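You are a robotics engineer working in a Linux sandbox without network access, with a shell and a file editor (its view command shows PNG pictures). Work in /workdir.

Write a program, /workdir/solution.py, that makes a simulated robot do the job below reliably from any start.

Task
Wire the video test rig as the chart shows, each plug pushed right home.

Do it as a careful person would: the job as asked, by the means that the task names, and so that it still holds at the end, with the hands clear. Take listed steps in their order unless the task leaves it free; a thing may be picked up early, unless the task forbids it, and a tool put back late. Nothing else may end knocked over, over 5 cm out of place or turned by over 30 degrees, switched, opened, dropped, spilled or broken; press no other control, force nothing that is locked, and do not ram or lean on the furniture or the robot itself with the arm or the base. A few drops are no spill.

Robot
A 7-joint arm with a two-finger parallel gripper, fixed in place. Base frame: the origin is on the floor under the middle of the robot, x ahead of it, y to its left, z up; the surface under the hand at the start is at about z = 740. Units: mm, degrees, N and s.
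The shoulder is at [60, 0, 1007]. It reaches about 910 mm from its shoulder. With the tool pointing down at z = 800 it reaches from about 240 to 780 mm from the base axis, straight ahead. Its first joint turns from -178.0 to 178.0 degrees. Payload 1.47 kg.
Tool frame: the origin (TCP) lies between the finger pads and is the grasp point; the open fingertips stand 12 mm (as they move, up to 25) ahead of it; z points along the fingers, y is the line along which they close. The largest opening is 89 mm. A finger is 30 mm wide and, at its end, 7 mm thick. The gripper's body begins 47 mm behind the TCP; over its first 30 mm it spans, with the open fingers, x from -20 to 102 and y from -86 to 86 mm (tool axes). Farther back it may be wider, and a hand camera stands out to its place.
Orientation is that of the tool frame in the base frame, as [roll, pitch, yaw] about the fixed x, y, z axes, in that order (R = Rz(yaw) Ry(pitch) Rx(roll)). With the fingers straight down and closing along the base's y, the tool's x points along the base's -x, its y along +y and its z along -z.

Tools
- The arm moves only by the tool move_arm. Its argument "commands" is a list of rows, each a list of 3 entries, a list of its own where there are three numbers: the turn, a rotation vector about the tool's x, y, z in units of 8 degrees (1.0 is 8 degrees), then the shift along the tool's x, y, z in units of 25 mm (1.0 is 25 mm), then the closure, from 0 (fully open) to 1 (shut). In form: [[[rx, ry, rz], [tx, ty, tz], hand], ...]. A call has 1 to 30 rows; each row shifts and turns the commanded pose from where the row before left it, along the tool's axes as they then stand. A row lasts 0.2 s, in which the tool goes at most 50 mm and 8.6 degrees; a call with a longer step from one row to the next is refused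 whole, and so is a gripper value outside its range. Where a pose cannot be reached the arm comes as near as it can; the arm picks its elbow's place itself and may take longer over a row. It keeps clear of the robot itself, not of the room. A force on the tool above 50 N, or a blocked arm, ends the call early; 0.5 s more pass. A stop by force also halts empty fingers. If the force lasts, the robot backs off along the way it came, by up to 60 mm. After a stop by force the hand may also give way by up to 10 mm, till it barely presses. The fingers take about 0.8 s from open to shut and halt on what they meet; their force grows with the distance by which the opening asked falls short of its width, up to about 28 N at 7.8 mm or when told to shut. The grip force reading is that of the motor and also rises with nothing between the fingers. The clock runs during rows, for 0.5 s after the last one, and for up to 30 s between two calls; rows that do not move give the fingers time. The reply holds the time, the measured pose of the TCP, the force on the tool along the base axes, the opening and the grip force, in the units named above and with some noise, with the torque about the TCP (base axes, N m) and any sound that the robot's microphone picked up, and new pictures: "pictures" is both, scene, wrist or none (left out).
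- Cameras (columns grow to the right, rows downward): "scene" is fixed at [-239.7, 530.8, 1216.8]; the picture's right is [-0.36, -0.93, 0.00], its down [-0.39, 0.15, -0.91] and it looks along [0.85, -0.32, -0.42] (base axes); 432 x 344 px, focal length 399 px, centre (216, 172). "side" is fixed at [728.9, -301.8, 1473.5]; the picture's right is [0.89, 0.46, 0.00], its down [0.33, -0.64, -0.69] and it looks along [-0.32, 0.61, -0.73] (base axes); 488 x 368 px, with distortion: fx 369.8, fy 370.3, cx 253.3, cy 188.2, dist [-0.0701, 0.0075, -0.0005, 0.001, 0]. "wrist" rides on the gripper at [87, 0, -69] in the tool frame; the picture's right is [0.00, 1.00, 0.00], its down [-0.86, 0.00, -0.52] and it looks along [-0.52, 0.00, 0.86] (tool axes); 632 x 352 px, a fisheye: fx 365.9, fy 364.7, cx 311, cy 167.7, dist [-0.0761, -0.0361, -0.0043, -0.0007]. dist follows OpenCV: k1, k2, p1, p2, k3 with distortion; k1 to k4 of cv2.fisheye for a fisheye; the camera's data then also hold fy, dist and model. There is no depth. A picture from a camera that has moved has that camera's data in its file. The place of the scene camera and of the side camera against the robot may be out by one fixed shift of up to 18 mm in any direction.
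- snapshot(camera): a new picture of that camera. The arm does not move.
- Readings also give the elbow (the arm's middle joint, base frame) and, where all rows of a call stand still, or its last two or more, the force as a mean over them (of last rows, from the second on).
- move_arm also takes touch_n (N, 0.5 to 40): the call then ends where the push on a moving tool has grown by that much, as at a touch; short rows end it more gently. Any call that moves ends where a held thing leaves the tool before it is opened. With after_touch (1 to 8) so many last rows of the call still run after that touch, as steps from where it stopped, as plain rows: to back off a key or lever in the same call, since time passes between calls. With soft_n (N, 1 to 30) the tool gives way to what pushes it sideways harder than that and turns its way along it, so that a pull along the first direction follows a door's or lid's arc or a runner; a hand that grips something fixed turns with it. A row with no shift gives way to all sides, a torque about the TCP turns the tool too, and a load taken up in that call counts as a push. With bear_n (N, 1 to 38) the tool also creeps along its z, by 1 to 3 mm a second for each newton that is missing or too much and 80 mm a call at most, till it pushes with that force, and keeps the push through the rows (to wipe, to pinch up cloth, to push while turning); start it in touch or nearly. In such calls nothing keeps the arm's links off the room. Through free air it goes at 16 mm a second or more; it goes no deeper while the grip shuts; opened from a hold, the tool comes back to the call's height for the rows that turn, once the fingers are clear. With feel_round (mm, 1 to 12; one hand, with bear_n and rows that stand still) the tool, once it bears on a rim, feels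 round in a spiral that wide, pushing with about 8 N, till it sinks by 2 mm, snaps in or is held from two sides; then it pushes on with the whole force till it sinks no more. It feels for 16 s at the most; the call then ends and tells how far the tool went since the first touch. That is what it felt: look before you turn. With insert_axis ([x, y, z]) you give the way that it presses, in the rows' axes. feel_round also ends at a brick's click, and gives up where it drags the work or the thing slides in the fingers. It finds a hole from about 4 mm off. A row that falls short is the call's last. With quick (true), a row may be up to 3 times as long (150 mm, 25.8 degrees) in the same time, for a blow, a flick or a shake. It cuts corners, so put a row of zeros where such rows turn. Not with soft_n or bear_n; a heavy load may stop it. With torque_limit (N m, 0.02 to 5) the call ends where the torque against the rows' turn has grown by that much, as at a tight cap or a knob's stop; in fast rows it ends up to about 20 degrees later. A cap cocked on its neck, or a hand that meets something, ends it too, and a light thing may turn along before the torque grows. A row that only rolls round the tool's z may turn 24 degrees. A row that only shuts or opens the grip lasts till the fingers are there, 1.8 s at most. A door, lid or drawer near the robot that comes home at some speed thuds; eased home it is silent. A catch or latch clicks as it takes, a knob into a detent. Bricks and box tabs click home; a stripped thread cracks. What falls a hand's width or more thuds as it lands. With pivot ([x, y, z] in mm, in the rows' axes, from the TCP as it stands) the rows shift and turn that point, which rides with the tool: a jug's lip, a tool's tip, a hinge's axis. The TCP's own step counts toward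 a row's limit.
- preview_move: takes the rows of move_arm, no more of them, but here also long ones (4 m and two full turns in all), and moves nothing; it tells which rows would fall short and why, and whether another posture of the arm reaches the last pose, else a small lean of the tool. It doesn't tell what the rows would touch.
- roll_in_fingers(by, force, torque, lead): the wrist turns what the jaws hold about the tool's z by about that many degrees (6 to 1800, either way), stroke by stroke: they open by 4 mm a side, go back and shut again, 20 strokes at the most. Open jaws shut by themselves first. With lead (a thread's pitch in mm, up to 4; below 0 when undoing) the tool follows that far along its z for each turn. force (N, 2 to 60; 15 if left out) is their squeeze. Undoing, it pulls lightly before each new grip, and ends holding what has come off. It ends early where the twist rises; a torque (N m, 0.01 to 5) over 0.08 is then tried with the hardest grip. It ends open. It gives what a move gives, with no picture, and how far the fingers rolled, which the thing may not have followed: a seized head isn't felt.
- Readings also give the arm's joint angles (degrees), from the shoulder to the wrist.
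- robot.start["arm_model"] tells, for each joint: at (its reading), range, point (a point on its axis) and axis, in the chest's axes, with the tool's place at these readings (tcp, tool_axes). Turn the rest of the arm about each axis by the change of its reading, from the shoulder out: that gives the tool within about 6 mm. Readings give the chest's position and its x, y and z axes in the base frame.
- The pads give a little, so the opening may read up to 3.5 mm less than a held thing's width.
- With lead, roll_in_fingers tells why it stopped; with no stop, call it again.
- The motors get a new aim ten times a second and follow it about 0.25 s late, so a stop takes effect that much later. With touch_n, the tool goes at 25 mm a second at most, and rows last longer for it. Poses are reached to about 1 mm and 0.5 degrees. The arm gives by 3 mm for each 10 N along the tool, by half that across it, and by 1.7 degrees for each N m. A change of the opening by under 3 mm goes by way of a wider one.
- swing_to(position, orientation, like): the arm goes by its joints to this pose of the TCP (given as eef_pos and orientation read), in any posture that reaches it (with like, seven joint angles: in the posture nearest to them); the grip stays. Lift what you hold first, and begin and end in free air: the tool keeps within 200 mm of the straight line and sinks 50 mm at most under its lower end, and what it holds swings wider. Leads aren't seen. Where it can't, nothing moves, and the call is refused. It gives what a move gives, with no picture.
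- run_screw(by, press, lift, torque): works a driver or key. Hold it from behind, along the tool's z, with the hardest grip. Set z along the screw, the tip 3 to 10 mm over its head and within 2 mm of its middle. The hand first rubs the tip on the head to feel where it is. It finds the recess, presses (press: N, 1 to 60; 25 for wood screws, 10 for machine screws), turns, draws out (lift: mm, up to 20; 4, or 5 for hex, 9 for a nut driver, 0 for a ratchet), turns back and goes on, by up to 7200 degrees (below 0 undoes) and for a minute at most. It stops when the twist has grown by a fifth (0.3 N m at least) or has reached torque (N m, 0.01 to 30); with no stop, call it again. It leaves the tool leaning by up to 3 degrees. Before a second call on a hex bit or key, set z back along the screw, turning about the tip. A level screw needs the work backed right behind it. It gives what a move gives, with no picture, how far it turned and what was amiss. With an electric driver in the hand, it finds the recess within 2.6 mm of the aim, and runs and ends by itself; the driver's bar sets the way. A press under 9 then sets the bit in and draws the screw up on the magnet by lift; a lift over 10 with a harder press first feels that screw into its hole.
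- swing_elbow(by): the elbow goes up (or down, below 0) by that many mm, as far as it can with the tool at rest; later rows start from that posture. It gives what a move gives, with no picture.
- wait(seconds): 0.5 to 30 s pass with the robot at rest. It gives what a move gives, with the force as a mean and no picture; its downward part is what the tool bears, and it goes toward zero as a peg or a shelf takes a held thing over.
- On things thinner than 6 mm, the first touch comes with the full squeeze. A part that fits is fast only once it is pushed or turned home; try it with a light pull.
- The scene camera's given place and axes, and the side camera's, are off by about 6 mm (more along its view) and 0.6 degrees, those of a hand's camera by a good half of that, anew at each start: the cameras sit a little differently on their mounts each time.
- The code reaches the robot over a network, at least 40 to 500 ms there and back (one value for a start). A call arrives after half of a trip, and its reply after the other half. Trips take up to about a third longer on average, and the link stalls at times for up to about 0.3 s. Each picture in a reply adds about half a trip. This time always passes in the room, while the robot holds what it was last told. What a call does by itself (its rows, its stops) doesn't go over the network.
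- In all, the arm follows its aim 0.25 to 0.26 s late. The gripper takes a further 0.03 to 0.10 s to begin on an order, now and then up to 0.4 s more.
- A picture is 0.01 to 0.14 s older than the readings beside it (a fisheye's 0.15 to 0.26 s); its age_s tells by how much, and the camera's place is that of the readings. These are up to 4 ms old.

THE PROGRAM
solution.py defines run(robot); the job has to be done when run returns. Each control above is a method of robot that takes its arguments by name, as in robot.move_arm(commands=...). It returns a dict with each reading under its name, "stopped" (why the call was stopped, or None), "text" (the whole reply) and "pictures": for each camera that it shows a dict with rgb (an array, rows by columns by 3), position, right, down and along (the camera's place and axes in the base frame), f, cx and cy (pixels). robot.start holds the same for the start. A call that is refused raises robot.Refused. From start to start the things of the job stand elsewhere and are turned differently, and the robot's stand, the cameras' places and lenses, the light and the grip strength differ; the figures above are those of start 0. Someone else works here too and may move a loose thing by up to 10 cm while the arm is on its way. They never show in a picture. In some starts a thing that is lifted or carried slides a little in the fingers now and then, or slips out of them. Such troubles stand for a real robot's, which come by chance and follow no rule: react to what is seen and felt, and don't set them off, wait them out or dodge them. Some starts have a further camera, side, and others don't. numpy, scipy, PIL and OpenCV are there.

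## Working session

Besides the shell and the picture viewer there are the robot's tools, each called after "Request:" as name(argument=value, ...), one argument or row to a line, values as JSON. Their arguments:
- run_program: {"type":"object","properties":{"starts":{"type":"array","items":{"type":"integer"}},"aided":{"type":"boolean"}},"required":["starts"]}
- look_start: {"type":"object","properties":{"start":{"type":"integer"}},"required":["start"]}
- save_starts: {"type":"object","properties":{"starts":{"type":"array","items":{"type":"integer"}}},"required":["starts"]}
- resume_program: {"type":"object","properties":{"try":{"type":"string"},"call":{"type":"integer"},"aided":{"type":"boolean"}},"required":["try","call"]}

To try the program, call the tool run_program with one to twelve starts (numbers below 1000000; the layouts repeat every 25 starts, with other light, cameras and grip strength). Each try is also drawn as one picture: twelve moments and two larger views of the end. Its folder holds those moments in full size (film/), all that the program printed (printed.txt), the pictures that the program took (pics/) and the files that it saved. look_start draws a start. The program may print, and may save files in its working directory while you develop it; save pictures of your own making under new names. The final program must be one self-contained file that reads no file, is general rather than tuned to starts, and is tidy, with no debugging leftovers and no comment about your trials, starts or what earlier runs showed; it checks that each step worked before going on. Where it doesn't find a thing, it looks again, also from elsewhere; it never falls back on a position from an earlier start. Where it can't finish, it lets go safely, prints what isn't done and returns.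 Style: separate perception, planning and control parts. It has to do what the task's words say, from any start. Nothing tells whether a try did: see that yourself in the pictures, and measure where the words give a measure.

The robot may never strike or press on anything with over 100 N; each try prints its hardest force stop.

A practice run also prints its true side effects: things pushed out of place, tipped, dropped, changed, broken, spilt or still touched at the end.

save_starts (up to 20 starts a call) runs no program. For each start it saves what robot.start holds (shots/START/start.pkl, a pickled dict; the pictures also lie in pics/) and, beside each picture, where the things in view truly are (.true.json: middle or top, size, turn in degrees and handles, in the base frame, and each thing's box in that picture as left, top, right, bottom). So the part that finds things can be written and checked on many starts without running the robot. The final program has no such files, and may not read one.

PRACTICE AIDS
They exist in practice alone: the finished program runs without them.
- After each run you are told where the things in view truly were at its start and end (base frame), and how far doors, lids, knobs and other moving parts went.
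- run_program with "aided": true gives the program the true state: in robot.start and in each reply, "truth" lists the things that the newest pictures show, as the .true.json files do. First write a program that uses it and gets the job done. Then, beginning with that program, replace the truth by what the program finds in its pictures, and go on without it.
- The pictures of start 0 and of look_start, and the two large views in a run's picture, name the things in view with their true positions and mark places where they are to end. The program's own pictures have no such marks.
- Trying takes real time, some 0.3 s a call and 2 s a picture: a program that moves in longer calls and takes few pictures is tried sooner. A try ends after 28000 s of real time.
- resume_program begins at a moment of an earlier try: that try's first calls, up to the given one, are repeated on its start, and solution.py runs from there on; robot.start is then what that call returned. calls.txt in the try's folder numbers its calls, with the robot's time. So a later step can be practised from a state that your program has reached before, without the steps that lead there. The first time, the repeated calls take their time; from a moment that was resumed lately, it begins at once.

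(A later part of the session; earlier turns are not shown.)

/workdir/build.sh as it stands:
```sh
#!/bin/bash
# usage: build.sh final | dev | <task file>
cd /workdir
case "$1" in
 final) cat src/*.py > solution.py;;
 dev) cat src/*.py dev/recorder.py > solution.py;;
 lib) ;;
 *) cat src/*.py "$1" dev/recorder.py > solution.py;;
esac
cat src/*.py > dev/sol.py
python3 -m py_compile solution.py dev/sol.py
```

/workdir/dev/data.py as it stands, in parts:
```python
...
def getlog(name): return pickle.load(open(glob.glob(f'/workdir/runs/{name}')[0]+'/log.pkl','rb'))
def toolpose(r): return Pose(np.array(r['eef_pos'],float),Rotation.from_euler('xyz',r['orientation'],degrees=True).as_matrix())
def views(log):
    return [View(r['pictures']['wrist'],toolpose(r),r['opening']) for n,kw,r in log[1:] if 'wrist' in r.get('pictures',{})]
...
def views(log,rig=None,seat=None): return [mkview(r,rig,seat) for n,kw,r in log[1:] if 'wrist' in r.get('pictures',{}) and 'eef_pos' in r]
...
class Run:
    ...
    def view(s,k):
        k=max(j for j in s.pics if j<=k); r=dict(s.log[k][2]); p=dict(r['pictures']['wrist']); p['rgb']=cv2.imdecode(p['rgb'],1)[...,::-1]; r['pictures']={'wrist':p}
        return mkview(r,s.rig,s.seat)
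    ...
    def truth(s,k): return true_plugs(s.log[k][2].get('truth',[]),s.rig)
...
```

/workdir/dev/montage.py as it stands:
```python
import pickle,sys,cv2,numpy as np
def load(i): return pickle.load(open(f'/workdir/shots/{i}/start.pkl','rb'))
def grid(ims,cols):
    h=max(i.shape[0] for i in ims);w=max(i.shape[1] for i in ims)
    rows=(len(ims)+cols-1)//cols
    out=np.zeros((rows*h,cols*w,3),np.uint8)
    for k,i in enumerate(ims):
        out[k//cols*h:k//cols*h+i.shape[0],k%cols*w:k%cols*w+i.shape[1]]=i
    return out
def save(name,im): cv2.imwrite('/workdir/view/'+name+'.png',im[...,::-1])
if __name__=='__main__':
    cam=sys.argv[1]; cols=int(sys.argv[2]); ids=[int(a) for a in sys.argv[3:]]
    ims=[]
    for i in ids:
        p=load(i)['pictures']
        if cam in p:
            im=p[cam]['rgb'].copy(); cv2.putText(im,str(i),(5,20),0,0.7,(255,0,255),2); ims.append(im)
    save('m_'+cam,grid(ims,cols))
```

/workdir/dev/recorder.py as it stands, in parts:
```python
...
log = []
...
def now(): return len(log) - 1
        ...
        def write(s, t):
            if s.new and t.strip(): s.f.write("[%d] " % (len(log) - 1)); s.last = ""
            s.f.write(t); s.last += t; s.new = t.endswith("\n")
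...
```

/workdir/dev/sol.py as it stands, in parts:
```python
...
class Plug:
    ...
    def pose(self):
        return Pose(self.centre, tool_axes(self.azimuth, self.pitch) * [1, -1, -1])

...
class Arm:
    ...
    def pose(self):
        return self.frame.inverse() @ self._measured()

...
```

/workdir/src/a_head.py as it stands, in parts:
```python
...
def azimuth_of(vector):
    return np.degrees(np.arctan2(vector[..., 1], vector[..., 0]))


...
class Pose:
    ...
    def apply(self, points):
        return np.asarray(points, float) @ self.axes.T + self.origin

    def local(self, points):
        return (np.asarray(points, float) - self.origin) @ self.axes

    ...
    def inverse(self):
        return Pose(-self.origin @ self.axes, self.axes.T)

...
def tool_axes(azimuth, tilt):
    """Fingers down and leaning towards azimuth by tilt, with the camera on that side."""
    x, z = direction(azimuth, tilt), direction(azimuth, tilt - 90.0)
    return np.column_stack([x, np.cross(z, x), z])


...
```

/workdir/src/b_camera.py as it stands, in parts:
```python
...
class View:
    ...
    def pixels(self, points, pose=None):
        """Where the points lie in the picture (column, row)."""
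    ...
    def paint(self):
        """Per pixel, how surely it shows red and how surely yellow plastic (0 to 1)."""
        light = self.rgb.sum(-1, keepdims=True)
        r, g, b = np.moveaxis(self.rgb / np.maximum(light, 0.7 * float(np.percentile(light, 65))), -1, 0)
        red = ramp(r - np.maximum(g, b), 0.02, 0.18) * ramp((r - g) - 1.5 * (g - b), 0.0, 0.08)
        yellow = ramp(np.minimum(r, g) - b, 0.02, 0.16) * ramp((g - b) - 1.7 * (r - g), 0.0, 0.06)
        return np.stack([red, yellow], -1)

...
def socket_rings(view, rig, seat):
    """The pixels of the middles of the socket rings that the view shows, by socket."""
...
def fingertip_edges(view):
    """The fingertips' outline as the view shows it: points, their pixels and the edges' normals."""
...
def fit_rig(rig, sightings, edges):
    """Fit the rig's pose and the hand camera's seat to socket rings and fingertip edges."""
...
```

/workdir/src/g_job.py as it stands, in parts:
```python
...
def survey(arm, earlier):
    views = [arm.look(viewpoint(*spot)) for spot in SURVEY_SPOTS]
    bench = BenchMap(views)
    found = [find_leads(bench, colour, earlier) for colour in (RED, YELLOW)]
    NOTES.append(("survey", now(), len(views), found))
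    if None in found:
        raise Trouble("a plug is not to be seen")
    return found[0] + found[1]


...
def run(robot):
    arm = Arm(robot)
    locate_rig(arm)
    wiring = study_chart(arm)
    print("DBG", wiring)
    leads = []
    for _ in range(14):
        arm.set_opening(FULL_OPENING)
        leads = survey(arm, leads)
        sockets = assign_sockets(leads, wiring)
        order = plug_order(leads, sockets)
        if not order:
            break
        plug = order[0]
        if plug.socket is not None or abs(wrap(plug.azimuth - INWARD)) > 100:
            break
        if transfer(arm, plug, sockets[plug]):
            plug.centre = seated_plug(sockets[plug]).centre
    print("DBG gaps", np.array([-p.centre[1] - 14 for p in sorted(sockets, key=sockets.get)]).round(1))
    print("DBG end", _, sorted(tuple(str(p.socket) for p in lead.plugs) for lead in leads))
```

View /workdir/view/z.png

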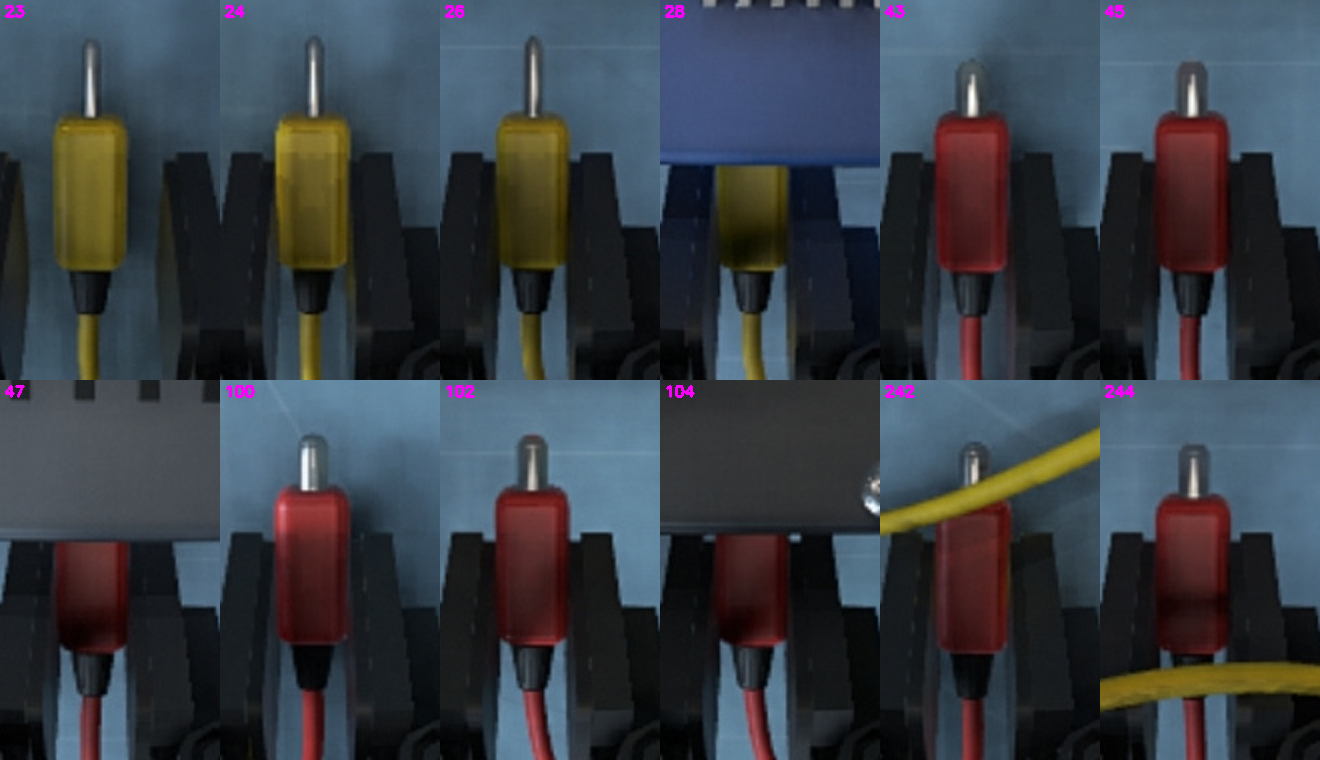

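```bash
cd /workdir && python3 - <<'E'
p='src/g_job.py'; s=open(p).read()
s=s.replace('''NOTES.append(("survey", now(), len(views), found))''','''NOTES.append(("survey", now(), len(views), __import__("copy").deepcopy(found)))''')
s=s.replace("range(14)","range(12)")
open(p,'w').write(s)
E
./build.sh dev
```

```text
(no output)
```

Request:
run_program(
  starts=[1,2,3,4,5,6],
  aided=true,
)

```text
start 1: the program ran to its end; ended at 426 s after 209 calls; force stops 0; side effects: none; picture: runs/008_start1/film.png
truly, at the start (base frame, mm): yellow video lead middle [243.0, 384.0, 743.0]; yellow video plug middle [286.0, 486.0, 746.0], turned -35.0 degrees; yellow video plug middle [325.0, 459.0, 746.0], turned -35.0 degrees; red power lead middle [336.0, 379.0, 744.0]; red power plug middle [399.0, 483.0, 746.0], turned -37.0 degrees; red power plug middle [425.0, 426.0, 746.0], turned -47.0 degrees; red power lead middle [421.0, 315.0, 743.0]; red power plug middle [518.0, 363.0, 746.0], turned -75.0 degrees; red power plug middle [531.0, 317.0, 746.0], turned -76.0 degrees; yellow video lead middle [542.0, 129.0, 743.0]; yellow video plug middle [579.0, 238.0, 746.0], turned -30.0 degrees; yellow video plug middle [615.0, 207.0, 746.0], turned -30.0 degrees; red power lead middle [613.0, 82.0, 744.0]; red power plug middle [663.0, 173.0, 746.0], turned -45.0 degrees; red power plug middle [706.0, 148.0, 746.0], turned -43.0 degrees
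truly, at the end (base frame, mm): yellow video lead middle [351.0, 448.0, 760.0]; yellow video plug middle [386.0, 563.0, 779.0], turned -45.0 degrees; yellow video plug middle [464.0, 485.0, 780.0], turned -45.0 degrees; red power lead middle [424.0, 389.0, 763.0]; red power plug middle [412.0, 533.0, 781.0], turned -45.0 degrees; red power plug middle [568.0, 378.0, 780.0], turned -45.0 degrees; red power lead middle [472.0, 330.0, 759.0]; red power plug middle [490.0, 455.0, 780.0], turned -45.0 degrees; red power plug middle [596.0, 349.0, 780.0], turned -45.0 degrees; yellow video lead middle [530.0, 283.0, 764.0]; yellow video plug middle [520.0, 429.0, 780.0], turned -45.0 degrees; yellow video plug middle [676.0, 273.0, 780.0], turned -45.0 degrees; red power lead middle [589.0, 209.0, 761.0]; red power plug middle [625.0, 321.0, 780.0], turned -45.0 degrees; red power plug middle [703.0, 243.0, 780.0], turned -45.0 degrees
DBG end 10 [('0', '2'), ('1', '5'), ('4', '8'), ('6', '3'), ('9', '7')]

start 2: the program ran to its end; ended at 491 s after 209 calls; force stops 0; side effects: none; picture: runs/008_start2/film.png
truly, at the start (base frame, mm): yellow video lead middle [209.0, 437.0, 743.0]; yellow video plug middle [300.0, 501.0, 746.0], turned -67.0 degrees; yellow video plug middle [319.0, 457.0, 746.0], turned -68.0 degrees; red power lead middle [308.0, 394.0, 743.0]; red power plug middle [405.0, 446.0, 746.0], turned -74.0 degrees; red power plug middle [415.0, 399.0, 746.0], turned -76.0 degrees; red power lead middle [372.0, 309.0, 743.0]; red power plug middle [472.0, 364.0, 746.0], turned -66.0 degrees; red power plug middle [474.0, 321.0, 746.0], turned -76.0 degrees; yellow video lead middle [456.0, 266.0, 743.0]; yellow video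 plug middle [556.0, 321.0, 746.0], turned -80.0 degrees; yellow video plug middle [564.0, 274.0, 746.0], turned -80.0 degrees; red power lead middle [696.0, 69.0, 743.0]; red power plug middle [694.0, 178.0, 746.0], turned -12.0 degrees; red power plug middle [741.0, 168.0, 746.0], turned -12.0 degrees
truly, at the end (base frame, mm): yellow video lead middle [349.0, 449.0, 760.0]; yellow video plug middle [386.0, 563.0, 780.0], turned -45.0 degrees; yellow video plug middle [464.0, 485.0, 780.0], turned -45.0 degrees; red power lead middle [424.0, 388.0, 766.0]; red power plug middle [413.0, 533.0, 780.0], turned -45.0 degrees; red power plug middle [568.0, 378.0, 780.0], turned -45.0 degrees; red power lead middle [471.0, 331.0, 760.0]; red power plug middle [490.0, 455.0, 780.0], turned -45.0 degrees; red power plug middle [596.0, 349.0, 780.0], turned -45.0 degrees; yellow video lead middle [532.0, 281.0, 763.0]; yellow video plug middle [520.0, 429.0, 780.0], turned -45.0 degrees; yellow video plug middle [676.0, 273.0, 780.0], turned -45.0 degrees; red power lead middle [586.0, 256.0, 769.0]; red power plug middle [625.0, 321.0, 780.0], turned -45.0 degrees; red power plug middle [702.0, 243.0, 780.0], turned -46.0 degrees
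DBG end 10 [('0', '2'), ('4', '8'), ('5', '1'), ('6', '3'), ('9', '7')]

start 3: the program ran to its end; ended at 498 s after 228 calls; force stops 0; side effects: none; picture: runs/008_start3/film.png
truly, at the start (base frame, mm): yellow video lead middle [148.0, 372.0, 743.0]; yellow video plug middle [233.0, 444.0, 746.0], turned -63.0 degrees; yellow video plug middle [256.0, 401.0, 746.0], turned -63.0 degrees; red power lead middle [260.0, 314.0, 743.0]; red power plug middle [352.0, 373.0, 746.0], turned -70.0 degrees; red power plug middle [368.0, 328.0, 746.0], turned -70.0 degrees; red power lead middle [402.0, 237.0, 743.0]; red power plug middle [476.0, 317.0, 746.0], turned -56.0 degrees; red power plug middle [503.0, 278.0, 746.0], turned -56.0 degrees; yellow video lead middle [403.0, 139.0, 743.0]; yellow video plug middle [495.0, 203.0, 746.0], turned -68.0 degrees; yellow video plug middle [512.0, 158.0, 746.0], turned -68.0 degrees; red power lead middle [566.0, 77.0, 743.0]; red power plug middle [617.0, 173.0, 746.0], turned -41.0 degrees; red power plug middle [653.0, 142.0, 746.0], turned -41.0 degrees
truly, at the end (base frame, mm): yellow video lead middle [314.0, 414.0, 760.0]; yellow video plug middle [350.0, 528.0, 780.0], turned -45.0 degrees; yellow video plug middle [428.0, 450.0, 780.0], turned -45.0 degrees; red power lead middle [386.0, 356.0, 764.0]; red power plug middle [377.0, 498.0, 780.0], turned -45.0 degrees; red power plug middle [533.0, 342.0, 780.0], turned -45.0 degrees; red power lead middle [436.0, 296.0, 760.0]; red power plug middle [455.0, 420.0, 781.0], turned -45.0 degrees; red power plug middle [561.0, 314.0, 780.0], turned -45.0 degrees; yellow video lead middle [494.0, 248.0, 764.0]; yellow video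 plug middle [485.0, 393.0, 780.0], turned -45.0 degrees; yellow video plug middle [640.0, 238.0, 780.0], turned -45.0 degrees; red power lead middle [556.0, 173.0, 759.0]; red power plug middle [589.0, 286.0, 780.0], turned -45.0 degrees; red power plug middle [667.0, 208.0, 779.0], turned -46.0 degrees
DBG end 11 [('0', '2'), ('1', '5'), ('3', '6'), ('4', '8'), ('9', '7')]

start 4: the program ran to its end; ended at 500 s after 235 calls; force stops 0; side effects: none; picture: runs/008_start4/film.png
truly, at the start (base frame, mm): yellow video lead middle [238.0, 378.0, 743.0]; yellow video plug middle [285.0, 477.0, 746.0], turned -36.0 degrees; yellow video plug middle [325.0, 450.0, 747.0], turned -42.0 degrees; red power lead middle [349.0, 391.0, 743.0]; red power plug middle [433.0, 460.0, 746.0], turned -65.0 degrees; red power plug middle [455.0, 418.0, 746.0], turned -64.0 degrees; red power lead middle [458.0, 238.0, 743.0]; red power plug middle [501.0, 339.0, 746.0], turned -36.0 degrees; red power plug middle [540.0, 311.0, 746.0], turned -36.0 degrees; yellow video lead middle [555.0, 169.0, 743.0]; yellow video plug middle [600.0, 271.0, 746.0], turned -37.0 degrees; yellow video plug middle [639.0, 243.0, 746.0], turned -36.0 degrees; red power lead middle [548.0, 112.0, 744.0]; red power plug middle [647.0, 158.0, 747.0], turned -75.0 degrees; red power plug middle [656.0, 111.0, 746.0], turned -80.0 degrees
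truly, at the end (base frame, mm): yellow video lead middle [346.0, 449.0, 759.0]; yellow video plug middle [386.0, 563.0, 780.0], turned -45.0 degrees; yellow video plug middle [460.0, 481.0, 779.0], turned -45.0 degrees; red power lead middle [423.0, 390.0, 764.0]; red power plug middle [413.0, 533.0, 780.0], turned -44.0 degrees; red power plug middle [568.0, 378.0, 780.0], turned -45.0 degrees; red power lead middle [472.0, 329.0, 760.0]; red power plug middle [491.0, 455.0, 780.0], turned -42.0 degrees; red power plug middle [596.0, 349.0, 781.0], turned -45.0 degrees; yellow video lead middle [529.0, 279.0, 763.0]; yellow video plug middle [517.0, 424.0, 779.0], turned -44.0 degrees; yellow video plug middle [676.0, 273.0, 780.0], turned -45.0 degrees; red power lead middle [590.0, 209.0, 762.0]; red power plug middle [625.0, 321.0, 781.0], turned -44.0 degrees; red power plug middle [702.0, 243.0, 781.0], turned -45.0 degrees; wiring chart middle [694.0, 568.0, 873.0], turned -43.0 degrees
DBG end 11 [('0', '2'), ('5', '1'), ('6', '3'), ('8', '4'), ('None', '7')]

start 5: the program ran to its end; ended at 509 s after 219 calls; force stops 0; side effects: none; picture: runs/008_start5/film.png
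truly, at the start (base frame, mm): yellow video lead middle [290.0, 287.0, 742.0]; yellow video plug middle [372.0, 363.0, 746.0], turned -60.0 degrees; yellow video plug middle [395.0, 321.0, 747.0], turned -61.0 degrees; red power lead middle [414.0, 315.0, 743.0]; red power plug middle [470.0, 409.0, 746.0], turned -44.0 degrees; red power plug middle [504.0, 375.0, 746.0], turned -44.0 degrees; red power lead middle [550.0, 127.0, 744.0]; red power plug middle [565.0, 236.0, 746.0], turned -19.0 degrees; red power plug middle [609.0, 217.0, 746.0], turned -21.0 degrees; yellow video lead middle [605.0, 60.0, 746.0]; yellow video plug middle [669.0, 149.0, 746.0], turned -49.0 degrees; yellow video plug middle [698.0, 121.0, 746.0], turned -44.0 degrees; red power lead middle [692.0, 30.0, 744.0]; red power plug middle [769.0, 99.0, 746.0], turned -62.0 degrees; red power plug middle [797.0, 68.0, 746.0], turned -60.0 degrees
truly, at the end (base frame, mm): yellow video lead middle [295.0, 290.0, 743.0]; yellow video plug middle [372.0, 363.0, 746.0], turned -60.0 degrees; yellow video plug middle [404.0, 329.0, 747.0], turned -62.0 degrees; red power lead middle [436.0, 332.0, 752.0]; red power plug middle [519.0, 427.0, 780.0], turned -45.0 degrees; red power plug middle [506.0, 375.0, 746.0], turned -39.0 degrees; red power lead middle [592.0, 268.0, 771.0]; red power plug middle [597.0, 349.0, 780.0], turned -45.0 degrees; red power plug middle [700.0, 243.0, 780.0], turned -49.0 degrees; yellow video lead middle [634.0, 176.0, 760.0]; yellow video plug middle [624.0, 318.0, 780.0], turned -43.0 degrees; yellow video plug middle [781.0, 167.0, 780.0], turned -46.0 degrees; red power lead middle [696.0, 108.0, 751.0]; red power plug middle [767.0, 128.0, 751.0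], turned -88.0 degrees; red power plug middle [806.0, 135.0, 779.0], turned -46.0 degrees; wiring chart middle [855.0, 425.0, 873.0], turned -42.0 degrees
DBG end 11 [('1', 'None'), ('3', '6'), ('4', '8'), ('9', 'None'), ('None', 'None')]

start 6: the program ran to its end; ended at 499 s after 228 calls; force stops 0; side effects: none; picture: runs/008_start6/film.png
truly, at the start (base frame, mm): yellow video lead middle [287.0, 318.0, 743.0]; yellow video plug middle [331.0, 420.0, 746.0], turned -36.0 degrees; yellow video plug middle [370.0, 391.0, 746.0], turned -36.0 degrees; red power lead middle [360.0, 249.0, 743.0]; red power plug middle [406.0, 348.0, 746.0], turned -38.0 degrees; red power plug middle [444.0, 319.0, 746.0], turned -38.0 degrees; red power lead middle [428.0, 134.0, 743.0]; red power plug middle [449.0, 241.0, 746.0], turned -24.0 degrees; red power plug middle [493.0, 221.0, 746.0], turned -24.0 degrees; yellow video lead middle [564.0, 89.0, 743.0]; yellow video plug middle [613.0, 188.0, 746.0], turned -39.0 degrees; yellow video plug middle [651.0, 158.0, 746.0], turned -39.0 degrees; red power lead middle [665.0, -51.0, 743.0]; red power plug middle [683.0, 56.0, 746.0], turned -22.0 degrees; red power plug middle [727.0, 38.0, 746.0], turned -22.0 degrees
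truly, at the end (base frame, mm): yellow video lead middle [384.0, 344.0, 761.0]; yellow video plug middle [421.0, 457.0, 780.0], turned -45.0 degrees; yellow video plug middle [499.0, 379.0, 780.0], turned -45.0 degrees; red power lead middle [460.0, 283.0, 764.0]; red power plug middle [448.0, 427.0, 781.0], turned -45.0 degrees; red power plug middle [603.0, 271.0, 780.0], turned -45.0 degrees; red power lead middle [507.0, 225.0, 758.0]; red power plug middle [526.0, 349.0, 780.0], turned -45.0 degrees; red power plug middle [632.0, 243.0, 779.0], turned -45.0 degrees; yellow video lead middle [565.0, 178.0, 759.0]; yellow video plug middle [556.0, 323.0, 780.0], turned -45.0 degrees; yellow video plug middle [711.0, 167.0, 780.0], turned -45.0 degrees; red power lead middle [627.0, 102.0, 759.0]; red power plug middle [660.0, 215.0, 781.0], turned -45.0 degrees; red power plug middle [738.0, 137.0, 779.0], turned -45.0 degrees
DBG end 11 [('0', '2'), ('4', '8'), ('5', '1'), ('6', '3'), ('9', '7')]
```

```bash
cd /workdir; du -sh runs/008_start1; df -h . | tail -1; for s in 1 2 3 4 5 6; do echo "== $s"; sed 's/DBG //' runs/008_start$s/out.txt | python3 -c "
import sys,re
for l in sys.stdin:
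    w=l.split()
    bad=(w[1]=='grip' and (w[2]=='False' or not 12<float(w[3])<14)) or (w[1]=='close' and float(w[-1])<.85) or (w[1]=='held' and w[-1]!='None') or (w[1]=='in' and ('False' in l or abs(float(re.findall(r'-?\d+\.\d*',l)[1]))>2)) or w[1]=='gaps'
    if bad: print(l.strip()[:190])
"; done; cd dev; cat > t8.py <<'E'
from data import *
for s in range(1,7):
    R=Run(f'008_start{s}'); L=open(R.dir+'/out.txt').read().split('\n'); print('==',s)
    def rel(k):
        v=R.view(k); g=v.tool.apply([5,0,25]); T=R.truth(k)
        if not T: return np.full(6,np.nan)
        c,q,az,tl=min(T,key=lambda t:np.linalg.norm(t[1]-g)); col=int(v.pixels(g)[0]); prof=v.paint[150:300,[col-12,col-10,col+10,col+12],c].mean(1); w=np.flatnonzero(prof>.5)
        return np.array([*(tool_axes(0,25)@v.tool.local(q)),tl or 90,*( [w[0]+150,w[-1]+150] if len(w) else [0,0])])
    for l in L:
        w=l.split()
        if len(w)<3: continue
        k=int(w[0][1:-1])
        if w[2]=='grip': a=rel(k)
        if w[2] in('held','in'):
            d=rel(k)-a
            if not(np.abs(d[:3]).max()<1.9 and abs(d[3])<3 and np.abs(d[4+(w[2]=='in'):]).max()<3): print(k,w[2],d.round(1))
E
python3 t8.py
```

```text
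54M	runs/008_start1
/dev/vda        252G  2.2G   79G   3% /
== 1
[142] in [-0.7  4.3  3.5] [ -0.  -11.    2.3] True stopped in row 30: it sank and bears again, or is held from two sides;
[199] in [0.9 3.9 3.1] [-1.5 -9.8  2.2] True stopped in row 19: it sank and bears again, or is held from two sides;
[209] gaps [-0.4 -0.3 -0.6 -0.2 -0.6 -0.3 -0.4 -0.4 -0.2 -0.4]
== 2
[47] in [0.5 2.9 3.2] [  0.1 -10.9   2.5] True stopped in row 21: it sank and bears again, or is held from two sides;
[123] in [0.6 3.4 0.7] [-0.5 -8.4  1.6] True stopped in row 18: it sank and bears again, or is held from two sides;
[180] in [0.9 3.5 1.9] [-1.2 -9.4  1.9] True stopped in row 18: it sank and bears again, or is held from two sides;
[209] gaps [-0.  -0.2 -0.7 -0.5 -1.1 -1.2 -1.3 -1.4 -1.1 -1.1]
== 3
[28] in [0.6 2.7 0.7] [-0.3 -7.5  1.6] True stopped in row 20: it sank and bears again, or is held from two sides;
[47] in [-0.   2.3  2. ] [ 0.5 -9.7  2.4] True stopped in row 20: it sank and bears again, or is held from two sides;
[66] in [0.1 2.4 0.9] [ 0.  -7.5  1.5] True stopped in row 20: it sank and bears again, or is held from two sides;
[119] grip False 13.3 [ 0.2 -0.6  0.7] [240.1 -67.4   4.5] az 96.6 p -1.3 0.98
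[228] gaps [-0.5 -0.6 -0.5 -0.  -0.6 -0.4 -0.4 -0.3  0.   0.2]
== 4
[85] in [ 2.2 -4.5  6. ] [-0.3 -8.1  0.3] False stopped in row 30: it sank and bears again, or is held from two sides;
[138] grip False 3.6 [-0.  -0.8  1.8] [234.8 -84.9  33.6] az 89.3 p -14.2 0.67
[157] in [ 3.2 -2.7  2.9] [-0.  -8.5  1. ] True stopped in row 27: it sank and bears again, or is held from two sides;
[176] in [0.8 2.1 1.3] [-0.9 -8.9  2.4] True stopped in row 15: it sank and bears again, or is held from two sides;
[195] in [ 1. -2.  7.] [-0.3 -7.9  0.5] False stopped in row 30: it sank and bears again, or is held from two sides;
[235] gaps [-0.6 -0.7  5.  -0.9  4.9 -1.2 -1.1 -1.2 -1.   0. ]
== 5
[123] in [ 0.9 -7.   1.6] [-0.5 -8.7  1.2] False stopped in row 13: it sank and bears again, or is held from two sides;
[138] grip False 0.1 [-0.6 -0.1  1.7] [451.2 -58.5   8.8] az 46.9 p -17.6 0.96
[155] held 0.0 [-0.4  0.3 -0.2] [437.9 -47.9  91.5] az 56.3 p -3.6 seen [434.3 -53.3  93.4] az 56.4 p -5.5 0.0 stopped in row 5: the held thing left the tool; the commanded pose is now the m
[170] grip True 3.3 [-0.2  3.   0.8] [427.6 -87.4   2.3] az 26.5 p -34.6 0.0
[185] grip False 0.1 [-0.1 -1.9 -0.1] [421.4 -67.2   9.7] az 33.2 p -36.1 0.8
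[201] grip False 0.1 [0.1 0.2 0.7] [431.2 -56.4  10.4] az 43.5 p 8.3 0.68
[217] grip False 0.1 [ 0.2 -2.2  0.5] [421.6 -63.    3.6] az 49.9 p -38.7 0.22
[219] gaps [151.8  -0.7 152.9  -0.1   4.9  45.6   1.1  42.5   0.3   4.1]
== 6
[47] in [0.9 2.1 3.2] [-0.3 -8.3  2.2] True stopped in row 17: it sank and bears again, or is held from two sides;
[62] grip False 13.1 [ 0.   0.  -0.1] [514.2 -91.9   0.3] az 112.4 p -5.1 0.91
[81] grip False 13.6 [-0.9  0.1  2.5] [326.8 -68.5   0.1] az 104.9 p -7.3 0.98
[85] in [  7.8 -12.5  -6.4] [-0.7 -7.6  0.4] False None
[104] in [0.5 3.8 1.7] [ 0.3 -8.8  1.9] True stopped in row 15: it sank and bears again, or is held from two sides;
[176] grip False 13.4 [0.1 0.2 0.3] [ 77.7 -94.3  -0.8] az 147.2 p -9.0 0.88
[228] gaps [ 1.3  1.1  0.3  0.4 -0.1 -0.3 -0.1 -0.6 -0.7 -0.6]
== 1
28 in [-0.3  0.6 -0.8 -4.  22.   0. ]
83 held [ 0.3  0.3 -0.5  3.   0.  -1. ]
102 held [ 1.   0.4 -0.6  2.  -2.  -3. ]
104 in [ 0.7  0.8 -0.5  0.  23.  -3. ]
140 held [ 0.1  0.4  0.7 11.  -3.   4. ]
142 in [ 0.3 -0.2  0.3  3.  48.   4. ]
197 held [-0.5  0.1 -0.6  4.  -1.  -1. ]
== 2
121 held [ 0.  -0.5 -0.6  3.  -1.  -1. ]
178 held [ 0.1  0.3 -0.4  6.  -2.  -1. ]
== 3
83 held [-0.3 -0.1 -0.1  3.   0.  -2. ]
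85 in [ 0.1 -0.2 -0.1  0.  19.  -3. ]
121 held [  0.4  -1.2   0.    0.   -2.  -10. ]
123 in [-1.6 -2.3  1.4 -6.  21.  -4. ]
142 in [ -0.    0.2  -0.3  -1.   23.  -13. ]
159 held [ 0.3  1.1  0.6 13.  -2.   0. ]
161 in [-0.   0.3 -0.4  9.  22.   0. ]
180 in [ -0.2   0.7  -0.8  -1.   21.  -10. ]
== 4
47 in [-0.2  0.1 -0.1 -3.  26.  -1. ]
83 held [ 0.1 -0.7 -0.4 -4.   0.   0. ]
85 in [ 0.3 -0.7 -0.9 -8.   7.  -1. ]
121 held [ 0.   0.3 -0.3 -3.   0.  -1. ]
123 in [ 0.2 -0.1  0.5 -4.  28.   1. ]
157 in [-0.3 -0.7 -0.  -4.  21.  -1. ]
193 held [ 0.1 -0.4 -0.7 -3.   0.  -2. ]
195 in [ 0.2 -0.1 -1.  -8.   9.  -2. ]
== 5
28 in [-0.1  0.1 -0.5 -1.  30.  -3. ]
121 held [ 0.4  0.3 -0.7  0.  -1.  13. ]
123 in [ 0.7  0.2  0.2 -4.   5.   7. ]
155 held [  34.8    6.9  -48.5   10.  -193.  -269. ]
== 6
28 in [-0.5  0.7 -1.  -1.  21.  -9. ]
47 in [  0.5  -0.3   0.1  -2.   23.  -15. ]
66 in [ -0.1   0.2  -0.2  -2.   22.  -16. ]
104 in [  0.    0.6  -0.1  -3.   24.  -18. ]
123 in [ -0.2   0.6  -0.1  -2.   21.  -11. ]
180 in [-0.3  0.   0.3 -2.  22.  -7. ]
```

```bash
cd /workdir/dev; cat > calls.py <<'E'
from data import *
import re
R=Run(sys.argv[1])
for a in sys.argv[2:]:
    ks=range(int(a.split('-')[0]),int(a.split('-')[-1])+1)
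    for k in ks:
        n,kw,r=R.log[k]
        if 'eef_pos' not in r: print(k,n,str(r.get('text',r))[:200]); continue
        t=R.rig.inverse()@toolpose(r); T=R.truth(k); g=t.apply([5,0,25]); tr=''
        if T and 'wrist' in r['pictures']:
            c,q,az,tl=min(T,key=lambda t:np.linalg.norm(t[1]-g)); tr=f'plug {q.round(1)} {az:.0f} {tl}'
        extra=[l for l in r['text'].split('\n') if re.search('heard|went|reach|short',l)]
        print(k,len(kw.get('commands',[])),*[f'{a}={b}' for a,b in kw.items() if a in('touch_n','bear_n','soft_n')],t.origin.round(1),'az %.1f t %.1f'%(azimuth_of(t.axes[:,0]),np.degrees(np.arcsin(t.axes[2,0]))),'F',(np.array(r.get('mean force',r['wrist_force']))@R.rig.axes).round(1),'o',r['opening'],tr,str(r['stopped'] or '')[:60],' '.join(extra)[:100])
E
python3 calls.py 008_start6 60-62 79-85 175; echo; python3 calls.py 008_start4 81-86 191-195;echo;  python3 calls.py 008_start1 138-142; echo; python3 calls.py 008_start5 119-123; python3 - <<'E'
from data import *
R=Run('008_start1'); print(R.log[142][2]['text']); print([t for k in (138,140,142) for t in R.log[k][2]['truth'] if 'plug' in t['name'] and np.linalg.norm(np.array(t['centre'])-R.log[k][2]['eef_pos'])<35])
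E
```

```text
60 3 [ 520.5 -103.9   48.9] az 112.7 t 25.1 F [ 0.7 -0.3  0.8] o 23.9   
61 7 touch_n=5 [ 519.9 -104.7   30.5] az 112.7 t 25.1 F [ 1.   0.3 -0.3] o 23.9 plug [513.4 -90.3   7.5] 113 90 stopped in row 7: the force on the tool changed by as much a 
62 1 [ 520.  -104.6   30.5] az 112.7 t 25.1 F [ 0.   0.  -0.1] o 13.1 plug [514.1 -89.6   8.5] 112 90  
79 3 [331.3 -80.3  50.4] az 104.3 t 25.0 F [ 0.6 -0.1  0.2] o 23.7   
80 6 touch_n=5 [330.3 -79.8  34.2] az 104.2 t 25.0 F [-0.8  0.1  1.5] o 23.7 plug [327.8 -65.5   7.5] 104 90 stopped in row 6: the force on the tool changed by as much a 
81 1 [329.6 -79.4  34.1] az 104.3 t 25.1 F [-0.9  0.1  2.5] o 13.6 plug [326.4 -65.6   8.5] 104 90  
82 2 [330.6 -81.4  50.5] az 104.2 t 25.0 F [-0.1 -0.3  0.6] o 13.6   
83 16 [190.3 -62.9  61.8] az 90.3 t 25.2 F [ 0.6 -0.2  0.4] o 13.6 plug [190.  -49.3  35.5] 90 90  
84 3 [190.4 -46.6  63. ] az 90.3 t 25.2 F [-0.6 -0.2 -0.5] o 13.6   
85 30 bear_n=20 [197.8 -40.8  57.9] az 89.4 t 24.7 F [-0.7 -7.6  0.4] o 13.6 plug [197.7 -27.3  32.5] 90 90  the tool went since the first touch: [5.5, -5.2, -4.2]
175 7 touch_n=5 [  89.7 -100.1   30.8] az 149.2 t 25.0 F [-0.   0.1 -0.3] o 23.9 plug [ 75.7 -93.1   7.5] 149 90 stopped in row 7: the force on the tool changed by as much a 

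81 1 [  51.9 -128.5   31.4] az 46.9 t 29.8 F [ 0.  -0.3  0.3] o 12.6 plug [  62.6 -116.2    7.3] 47 90  
82 3 [  52.  -128.9   51.3] az 46.9 t 29.7 F [-0.6 -0.4 -0.5] o 12.6   
83 13 [110.3 -61.7  64.1] az 90.2 t 25.1 F [-0.1 -0.3  0.4] o 12.6 plug [110.5 -47.4  38.3] 90 86  
84 3 [109.8 -45.8  64.1] az 90.2 t 25.1 F [ 0.2 -0.4 -0.7] o 12.6   
85 30 bear_n=20 [112.2 -32.8  70.3] az 90.0 t 21.9 F [-0.3 -8.1  0.3] o 13.2 plug [111.2 -19.8  43.3] 91 82 stopped in row 30: it sank and bears again, or is held from  the tool went since the first touch: [9.0, 5.2, 7.8]
86 1 [112.3 -32.7  70.4] az 90.0 t 21.9 F [ 0.  -0.7  0.1] o 28.0   
191 1 [356.8 -82.7  32.8] az 91.8 t 28.0 F [ 0.1 -0.2 -0. ] o 13.0 plug [356.  -69.    7.3] 92 90  
192 2 [356.3 -83.3  52.6] az 91.8 t 27.9 F [-0.1  0.4  0.4] o 13.0   
193 16 [188.9 -61.8  64.2] az 90.1 t 24.9 F [0.4 0.4 0. ] o 13.0 plug [189.  -49.4  37.3] 90 87  
194 3 [189.6 -45.1  64.8] az 90.1 t 24.9 F [-0.1 -0.1 -0.1] o 13.0   
195 30 bear_n=20 [191.  -30.3  71.3] az 90.3 t 20.9 F [-0.3 -7.9  0.5] o 13.0 plug [190.4 -19.7  43.3] 91 82 stopped in row 30: it sank and bears again, or is held from  the tool went since the first touch: [8.5, 6.2, 7.5]

138 1 [  -7.5 -134.8   36.3] az 143.8 t 13.5 F [-0.2 -0.1  0. ] o 13.1 plug [ -14.8 -129.5    8.5] 144 90  
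139 3 [  -6.4 -136.1   55. ] az 143.9 t 13.4 F [-0.4 -0.5 -0.8] o 13.1   
140 15 [ -1.8 -62.7  63.3] az 90.1 t 24.9 F [ 0.  -0.4 -0.2] o 13.1 plug [ -2.4 -48.3  38.5] 91 101  
141 3 [  0.8 -46.   63.4] az 90.1 t 24.9 F [-0.4  0.1 -0.2] o 13.1   
142 30 bear_n=20 [ -0.7 -24.   67.7] az 90.0 t 15.5 F [ -0.  -11.    2.3] o 12.9 plug [ -0.4 -13.6  40.5] 90 93 stopped in row 30: it sank and bears again, or is held from  the tool went since the first touch: [9.2, 10.0, 5.4] heard: snap

119 1 [308.6 -70.5  30.1] az 88.5 t 24.9 F [-0.6  0.2  0.3] o 13.1 plug [309.2 -53.2   8.4] 88 87  
120 3 [307.9 -70.2  49.6] az 88.5 t 24.8 F [-1.1 -1.3 -1.6] o 13.1   
121 13 [190.6 -62.5  64.8] az 90.0 t 24.9 F [ 0.6 -0.1  0.3] o 13.1 plug [190.5 -44.7  42.4] 89 87  
122 3 [191.1 -46.1  64.2] az 89.9 t 24.9 F [ 2.1 -0.4  0.3] o 13.1   
123 30 bear_n=20 [190.9 -35.3  65.9] az 91.0 t 21.5 F [-0.5 -8.7  1.2] o 12.5 plug [189.8 -18.5  43.4] 91 83 stopped in row 13: it sank and bears again, or is held from  the tool went since the first touch: [7.0, 5.1, 2.2]
time: 287.8
eef_pos: [377.0, 554.5, 806.2]
orientation: [179.6, -15.5, 44.9]
wrist_force: [-0.1, -0.4, -1.0]
mean force: [-7.82, -7.73, 2.27]
wrist_torque: [-0.05, 0.1, 0.01]
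opening: 12.9
grip_force: 28.3
joint angles: [-80.2, -45.8, 134.7, 99.1, 42.5, 37.1, -9.0]
elbow: [59.5, 240.1, 1185.3]
joints allow a turn about the tool's z of: [190.0, -190.0]
the tool went since the first touch: [9.2, 10.0, 5.4]
chest position: [-0.1, -0.0, 1007.0]
chest axes: [[1.0, 0.0, 0.0], [0.0, 1.0, 0.0], [0.0, 0.0, 1.0]]
heard: snap
stopped in row 30: it sank and bears again, or is held from two sides; the commanded pose is now the measured one
[{'name': 'yellow video plug', 'centre': [292.0, 492.0, 747.0], 'size': [13.0, 13.0, 52.0], 'yaw': 9.0, 'tilt': 90, 'foot_top_z': [740.0, 753.0]}, {'name': 'yellow video plug', 'centre': [360.0, 540.0, 777.0], 'size': [13.0, 13.0, 52.0], 'yaw': -44.0, 'tilt': 101, 'foot_top_z': [765.0, 788.0]}, {'name': 'yellow video plug', 'centre': [386.0, 563.0, 779.0], 'size': [13.0, 13.0, 52.0], 'yaw': -45.0, 'tilt': 93, 'foot_top_z': [771.0, 787.0]}]
```

```bash
cd /workdir/dev; grep -h "DBG rig" ../runs/00[78]*/out.txt; cat > t8.py <<'E'
from data import *
R=Run('008_start6'); print(R.log[61][2]['stopped'])
for s in range(1,7):
    R=Run(f'008_start{s}'); rig,seat=R.rig,R.seat; R.rig=None
    ks=[k for k in R.pics if k<=19]; V=[R.view(k) for k in ks]
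    S=[(v,socket_rings(v,rig,seat)) for v in V]; E=[(v,*fingertip_edges(v)) for v in V]
    fe=lambda i:(lambda v,p,px,ac:((v.pixels(p,v.pose@seat)-px)*ac).sum(1))(*E[i])
    print(s,[len(r) for v,r in S],[ (fe(i).reshape(4,4).mean(1).round(1) if len(fe(i))==16 else len(fe(i))) for i in (1,2,8,9)])
    for idx,f in ((range(15),[]),(range(15),[2,8,9,10])):
        r,st,e=fit_rig(rig,[S[i] for i in idx if S[i][1]],[E[i] for i in f]); d=r.origin-[394.7,500.7,740]; d[:2]=(d[:2]+17)%35.355-17; print('     ',d,st.origin,end='')
    print('\n    cam-tool',np.array([v.tool.local(v.pose.origin) for v in V]).std(0),'age',[v.reply['pictures']['wrist'].get('age_s') for v in V[:4]])
E
python3 t8.py
```

```text
[10] DBG rig [395.09 501.14 740.04] 44.95421283207608 [ 0.78  2.   -3.07] 0.0812642372697212
[10] DBG rig [394.49 570.95 738.48] 44.90691344204339 [2.12 2.35 3.06] 0.10429470868211865
[10] DBG rig [395.12 572.81 739.79] 44.791821428763825 [ 2.59  5.7  -1.89] 0.11621344295279101
[10] DBG rig [358.32 535.99 739.48] 45.0823236897159 [-0.57  1.72 -6.66] 0.09735580966255952
[10] DBG rig [395.06 572.29 739.74] 44.92643179682359 [ 0.9  -0.47 -0.63] 0.11518470120428503
[10] DBG rig [501.43 464.84 739.63] 45.011439417037664 [-1.16 -0.18 -0.49] 0.15493350069979783
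[10] DBG rig [429.83 466.26 738.54] 44.7363027531893 [0.95 0.4  0.34] 0.15135366427016095
stopped in row 7: the force on the tool changed by as much as was asked; the commanded pose now lies on the row's line, as far along as the tool got
1 [9, 10, 10, 0, 3, 2, 3, 3, 0, 0, 0, 0, 2, 0, 0, 3] [array([1.4, 0.5, 1.7, 0.2]), array([0.6, 0.2, 1.3, 0.6]), array([2.1, 0.1, 3.1, 1.3]), array([-1.3, -0.6, -0.1, -0.5])]
      [-0.74 -0.58 -0.39] [2.59 4.02 2.45]      [-0.76 -0.39 -1.61] [2.16 2.26 3.17]
    cam-tool [0.57 0.54 0.35] age [0.19, 0.218, 0.201, 0.211]
2 [10, 10, 10, 0, 3, 3, 3, 3, 0, 0, 0, 0, 2, 0, 0, 3] [array([-0.9,  0.4, -0.1, -0.6]), array([0.1, 0.1, 0.4, 0.4]), array([0.5, 0.6, 1.2, 0.6]), array([-1. , -0.5, -0.9, -0. ])]
      [ 0.63  1.26 -0.26] [ 1.04  4.49 -1.94]      [0.17 1.11 0.08] [ 2.3   5.34 -2.01]
    cam-tool [0.36 0.39 0.15] age [0.202, 0.198, 0.203, 0.19]
3 [9, 10, 10, 2, 3, 3, 3, 4, 0, 0, 0, 0, 2, 0, 0, 3] [array([1.6, 1.1, 0.9, 0.2]), array([ 0.4,  0.3, -0.1, -0.1]), 15, array([ 0.3, -0.4, -0. ,  1.2])]
      [-0.69 -0.34 -0.3 ] [-0.99  2.3  -6.74]      [-0.41 -0.21 -0.63] [-0.43  1.5  -6.65]
    cam-tool [0.55 0.33 0.29] age [0.18, 0.177, 0.191, 0.196]
4 [8, 10, 10, 2, 3, 4, 3, 4, 0, 0, 0, 0, 2, 0, 0, 3] [array([0.7, 0. , 0.4, 0.4]), array([ 0.2, -0.5,  0.6, -0. ]), 11, array([-0.9, -0.9, -0.7, -0.7])]
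      [ 0.41  0.98 -0.44] [ 0.86 -1.88 -0.84]      [ 0.17  0.76 -0.28] [ 0.79 -0.89 -0.55]
    cam-tool [0.41 0.48 0.13] age [0.214, 0.223, 0.204, 0.209]
5 [10, 8, 10, 2, 3, 4, 3, 4, 0, 0, 0, 0, 2, 0, 0, 3] [12, array([ 1.3,  1.1,  1.8, -0. ]), 14, array([-0.1,  0.6,  0.6, -1.1])]
      [ 0.9  -0.21 -0.46] [-0.2  -0.82 -0.69]      [ 0.65 -0.31 -0.73] [-1.28 -0.71 -0.34]
    cam-tool [0.47 0.46 0.21] age [0.198, 0.177, 0.202, 0.2]
6 [7, 10, 10, 0, 3, 2, 3, 3, 0, 0, 0, 0, 2, 0, 0, 2] [15, array([ 0.7, -0.1,  0.7,  0.4]), 15, array([-0.1,  0.1,  0. , -0. ])]
      [-0.34  0.4  -0.13] [-0.28  2.73 -0.5 ]      [-0.22  0.67 -1.36] [0.86 0.73 0.32]
    cam-tool [0.65 0.41 0.31] age [0.236, 0.257, 0.249, 0.25]
```

```bash
cd /workdir/dev; cat > t8.py <<'E'
from data import *
R=Run('008_start6'); R.rig=None
p=R.log[R.pics[3]][2]['pictures']['wrist']; print({k:v for k,v in p.items() if k!='rgb'})
for k in R.pics[1:40:2]+[61,62,80,81]:
    v=R.view(k); c=v.tool.inverse()@v.pose
    if k==R.pics[1]: c0=c
    print(k,c.origin,Rotation.from_matrix(c.axes@c0.axes.T).as_rotvec(degrees=True),np.array(v.reply['joint angles']).round(),v.tool.origin.round())
E
python3 t8.py
```

```text
{'position': array([544.9, 265.8, 965.3]), 'right': array([ 0.71, -0.71, -0.  ]), 'down': array([-0.67, -0.67,  0.33]), 'along': array([-0.24, -0.23, -0.94]), 'f': 365.9, 'cx': 311.0, 'cy': 167.7, 'fy': 364.7, 'dist': array([-0.08, -0.04, -0.  , -0.  ]), 'model': 'fisheye', 'age_s': 0.25}
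4 [ 85.35  -0.17 -68.93] [0. 0. 0.] [  6. -42.  24. 152.  34.  29. -25.] [ 418.  216. 1052.]
6 [ 85.57  -0.48 -68.37] [-0.05 -0.04 -0.04] [ 11.   3.  14. 132.   6.  34. -24.] [496. 216. 881.]
8 [ 86.82  -0.6  -68.22] [-0.15  0.01  0.01] [ 14.   1.  27. 130.  12.  48. -92.] [380. 313. 888.]
10 [ 86.15   0.79 -68.48] [-0.07 -0.12  0.01] [ -7.  15.  21. 114. -18.  47.  60.] [594.  99. 891.]
13 [ 85.7   -0.32 -68.57] [-0.07 -0.04  0.02] [ -2. -14.  55. 133.  14.  38.  -1.] [349. 387. 956.]
15 [ 85.57  -0.39 -68.4 ] [-0.03 -0.03 -0.01] [-20.  20.  26.  99.   4.  48. -44.] [670.  69. 957.]
17 [ 85.72  -0.78 -68.66] [-0.06  0.02 -0.03] [-25. -20.  29. 140.  37.  45. -64.] [490.  90. 971.]
19 [ 85.66  -0.57 -68.36] [-0.07  0.04 -0.03] [ 13. -47.  46. 152.  41.  45. -14.] [258. 325. 973.]
23 [ 85.84  -0.27 -68.73] [-0.07 -0.02  0.05] [-10.  34.  23. 116.  18.  14. -60.] [639. 146. 769.]
26 [ 85.29  -0.78 -68.44] [-0.03  0.01  0.04] [ -8.  34.  19. 110.  15.  19. -51.] [674. 131. 801.]
32 [ 85.61  -0.36 -68.29] [-0.07 -0.02  0.03] [ 16. -10.  37. 133.   5.  37.   6.] [350. 388. 955.]
34 [ 85.64  -0.34 -68.38] [-0.1  -0.02  0.05] [ -4.  18.   8. 100.  12.  49. -49.] [666.  70. 956.]
36 [ 85.41  -0.38 -68.59] [-0.05 -0.05  0.01] [ -7. -18.  13. 141.  29.  42. -58.] [490.  86. 971.]
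38 [ 85.49  -0.52 -68.77] [-0.03 -0.06 -0.01] [ 14. -47.  45. 153.  40.  44. -14.] [258. 325. 970.]
42 [ 85.7   -0.72 -68.53] [-0.05  0.02 -0.  ] [  4.  18.  23. 138.  59.  12. -99.] [486. 209. 771.]
45 [ 85.57  -0.36 -68.56] [-0.04 -0.06 -0.03] [ 11.  25.  11. 122.  29.  12. -52.] [599. 214. 803.]
51 [ 85.68  -0.67 -68.47] [-0.05 -0.06  0.01] [ 34.  -8.  19. 133.  -0.  37.   9.] [351. 387. 957.]
53 [ 85.9   -0.44 -68.51] [-0.08  0.02  0.06] [ 10.  18.  -8. 100.  19.  50. -53.] [664.  68. 956.]
55 [ 86.12  -0.36 -68.27] [-0.02 -0.01  0.05] [  8. -17.  -1. 141.  23.  39. -54.] [495.  91. 969.]
57 [ 85.67  -0.57 -68.48] [-0.03 -0.01  0.05] [ 25. -40.  36. 154.  27.  39.  -4.] [260. 325. 972.]
61 [ 86.07  -0.63 -68.56] [-0.07 -0.04 -0.03] [ -1.  47.  -4.  85.  38.  46. -98.] [721.  23. 769.]
62 [ 86.07  -0.73 -68.67] [-0.07 -0.04 -0.03] [ -1.  47.  -4.  85.  38.  46. -98.] [722.  23. 769.]
80 [ 85.85  -0.61 -68.54] [-0.08  0.03 -0.03] [ 14.  29.   3. 118.  48.  21. -86.] [606. 176. 773.]
81 [ 85.95  -0.46 -68.62] [-0.12 -0.    0.05] [ 14.  29.   3. 118.  48.  21. -86.] [605. 176. 773.]
```

```bash
cd /workdir/dev; cat > t8.py <<'E'
from data import *
C=pickle.load(open('cal.pkl','rb')); sets=[]
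for s in range(1,7):
    R=Run(f'008_start{s}'); rig,seat=R.rig,R.seat; R.rig=None
    sets.append(([R.view(k) for k in R.pics if k<=19],rig,seat,[1,2,8,9,10]))
for s in G: sets.append((views(getlog(f'006_start{s}')),*C[s],[1,2,10,11,12]))
out={}
for V,rig,seat,f in sets:
    S=[(v,socket_rings(v,rig,seat)) for v in V]; E=[(V[i],*fingertip_edges(V[i])) for i in f]; S=[x for x in S if x[1]]
    A=np.concatenate([np.c_[v.tool.axes,np.eye(3)] for v in V]); y=np.concatenate([v.pose.origin-v.tool.origin for v in V]); x=np.linalg.lstsq(A,y,rcond=None)[0]
    print(x[3:],(A@x-y).std().round(2),end=' | ')
    for mode in 'ab':
        if mode=='b':
            c=V[1].tool.inverse()@V[1].pose
            for v in V: v.pose=v.tool@c
        for nm,e in (('',[]),('f',E)):
            r,st,er=fit_rig(rig,S,e); d=r.origin-[394.7,500.7,740]; d[:2]=(d[:2]+17)%35.355-17
            out.setdefault(mode+nm,[]).append([*d,azimuth_of(r.axes[:,1])-45,er])
            if mode+nm=='b':
                fe=[((v.pixels(p,v.pose@st)-px)*ac).sum(1).reshape(4,4).mean(1) for v,p,px,ac in E if len(p)==16]; print(np.mean(fe,0),np.std(fe,0),d)
for k,v in out.items(): print(k,np.mean(v,0),np.std(v,0))
E
python3 t8.py
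```

```text
[-0.52 -0.78 -1.1 ] 0.13 | [ 1.28 -1.1   2.   -0.57] [0.08 0.08 0.13 0.04] [ 0.26  0.25 -0.02]
[-0.23  0.63 -0.67] 0.14 | [-1.72 -1.81 -0.56 -0.42] [0.04 0.14 0.07 0.09] [ 0.6  -0.01 -0.02]
[-0.74 -0.11 -0.86] 0.15 | [-0.06 -0.98 -0.42  0.2 ] [0.14 0.18 0.69 0.05] [-0.21  0.23  0.01]
[ 0.41  0.77 -1.37] 0.14 | [-0.65 -0.52 -0.09 -2.63] [0.14 0.14 0.03 0.08] [ 0.58  0.6  -0.01]
[ 0.76 -0.39 -1.17] 0.19 | [ 0.05 -1.04  0.62 -0.53] [0.06 0.08 0.02 0.04] [ 0.11 -0.09 -0.29]
[-0.82 -0.2  -1.3 ] 0.14 | [ 2.08 -0.61  3.11  0.4 ] [0.03 0.13 0.05 0.15] [0.74 0.39 0.13]
[-0.34 -0.87 -0.84] 0.14 | [ 0.59 -0.98  0.37 -1.5 ] [0.07 0.14 0.09 0.07] [-0.91  0.07  0.2 ]
[-0.43  0.52 -1.09] 0.16 | [-0.07 -1.06  0.42 -0.82] [0.11 0.29 0.1  0.22] [-0.34  0.21  0.07]
[ 0.32 -0.69 -0.97] 0.14 | [ 1.02  0.72  1.31 -1.23] [0.08 0.17 0.07 0.11] [-0.21  0.43 -0.05]
[ 0.82 -0.   -1.23] 0.19 | [-0.71 -0.85 -0.59 -1.97] [0.1  0.24 0.09 0.04] [-0.17  0.09  0.11]
[-0.12 -0.69 -0.83] 0.14 | [ 0.98  0.45  0.6  -0.56] [0.04 0.18 0.07 0.08] [-0.25  0.12 -0.05]
[-0.33 -0.6  -0.86] 0.12 | [-0.7   0.16 -0.04 -2.11] [0.2  0.35 0.11 0.24] [ 0.63  0.44 -0.25]
[-0.54  0.09 -0.9 ] 0.16 | [ 0.94 -0.06  1.47 -1.1 ] [0.08 0.18 0.07 0.12] [ 0.3  -0.05  0.6 ]
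[ 0.73  0.32 -1.09] 0.17 | [ 1.28  0.28  1.78 -3.07] [0.07 0.13 0.04 0.1 ] [0.33 0.47 0.71]
a [ 0.06  0.11 -0.21 -0.07  0.09] [0.66 0.6  0.2  0.1  0.01]
af [-0.06  0.16 -0.69 -0.03  0.1 ] [0.47 0.52 0.53 0.09 0.02]
b [ 0.11  0.23  0.08 -0.06  0.09] [0.45 0.21 0.27 0.09 0.01]
bf [-0.07  0.18 -0.43 -0.03  0.09] [0.38 0.22 0.29 0.08 0.01]
```

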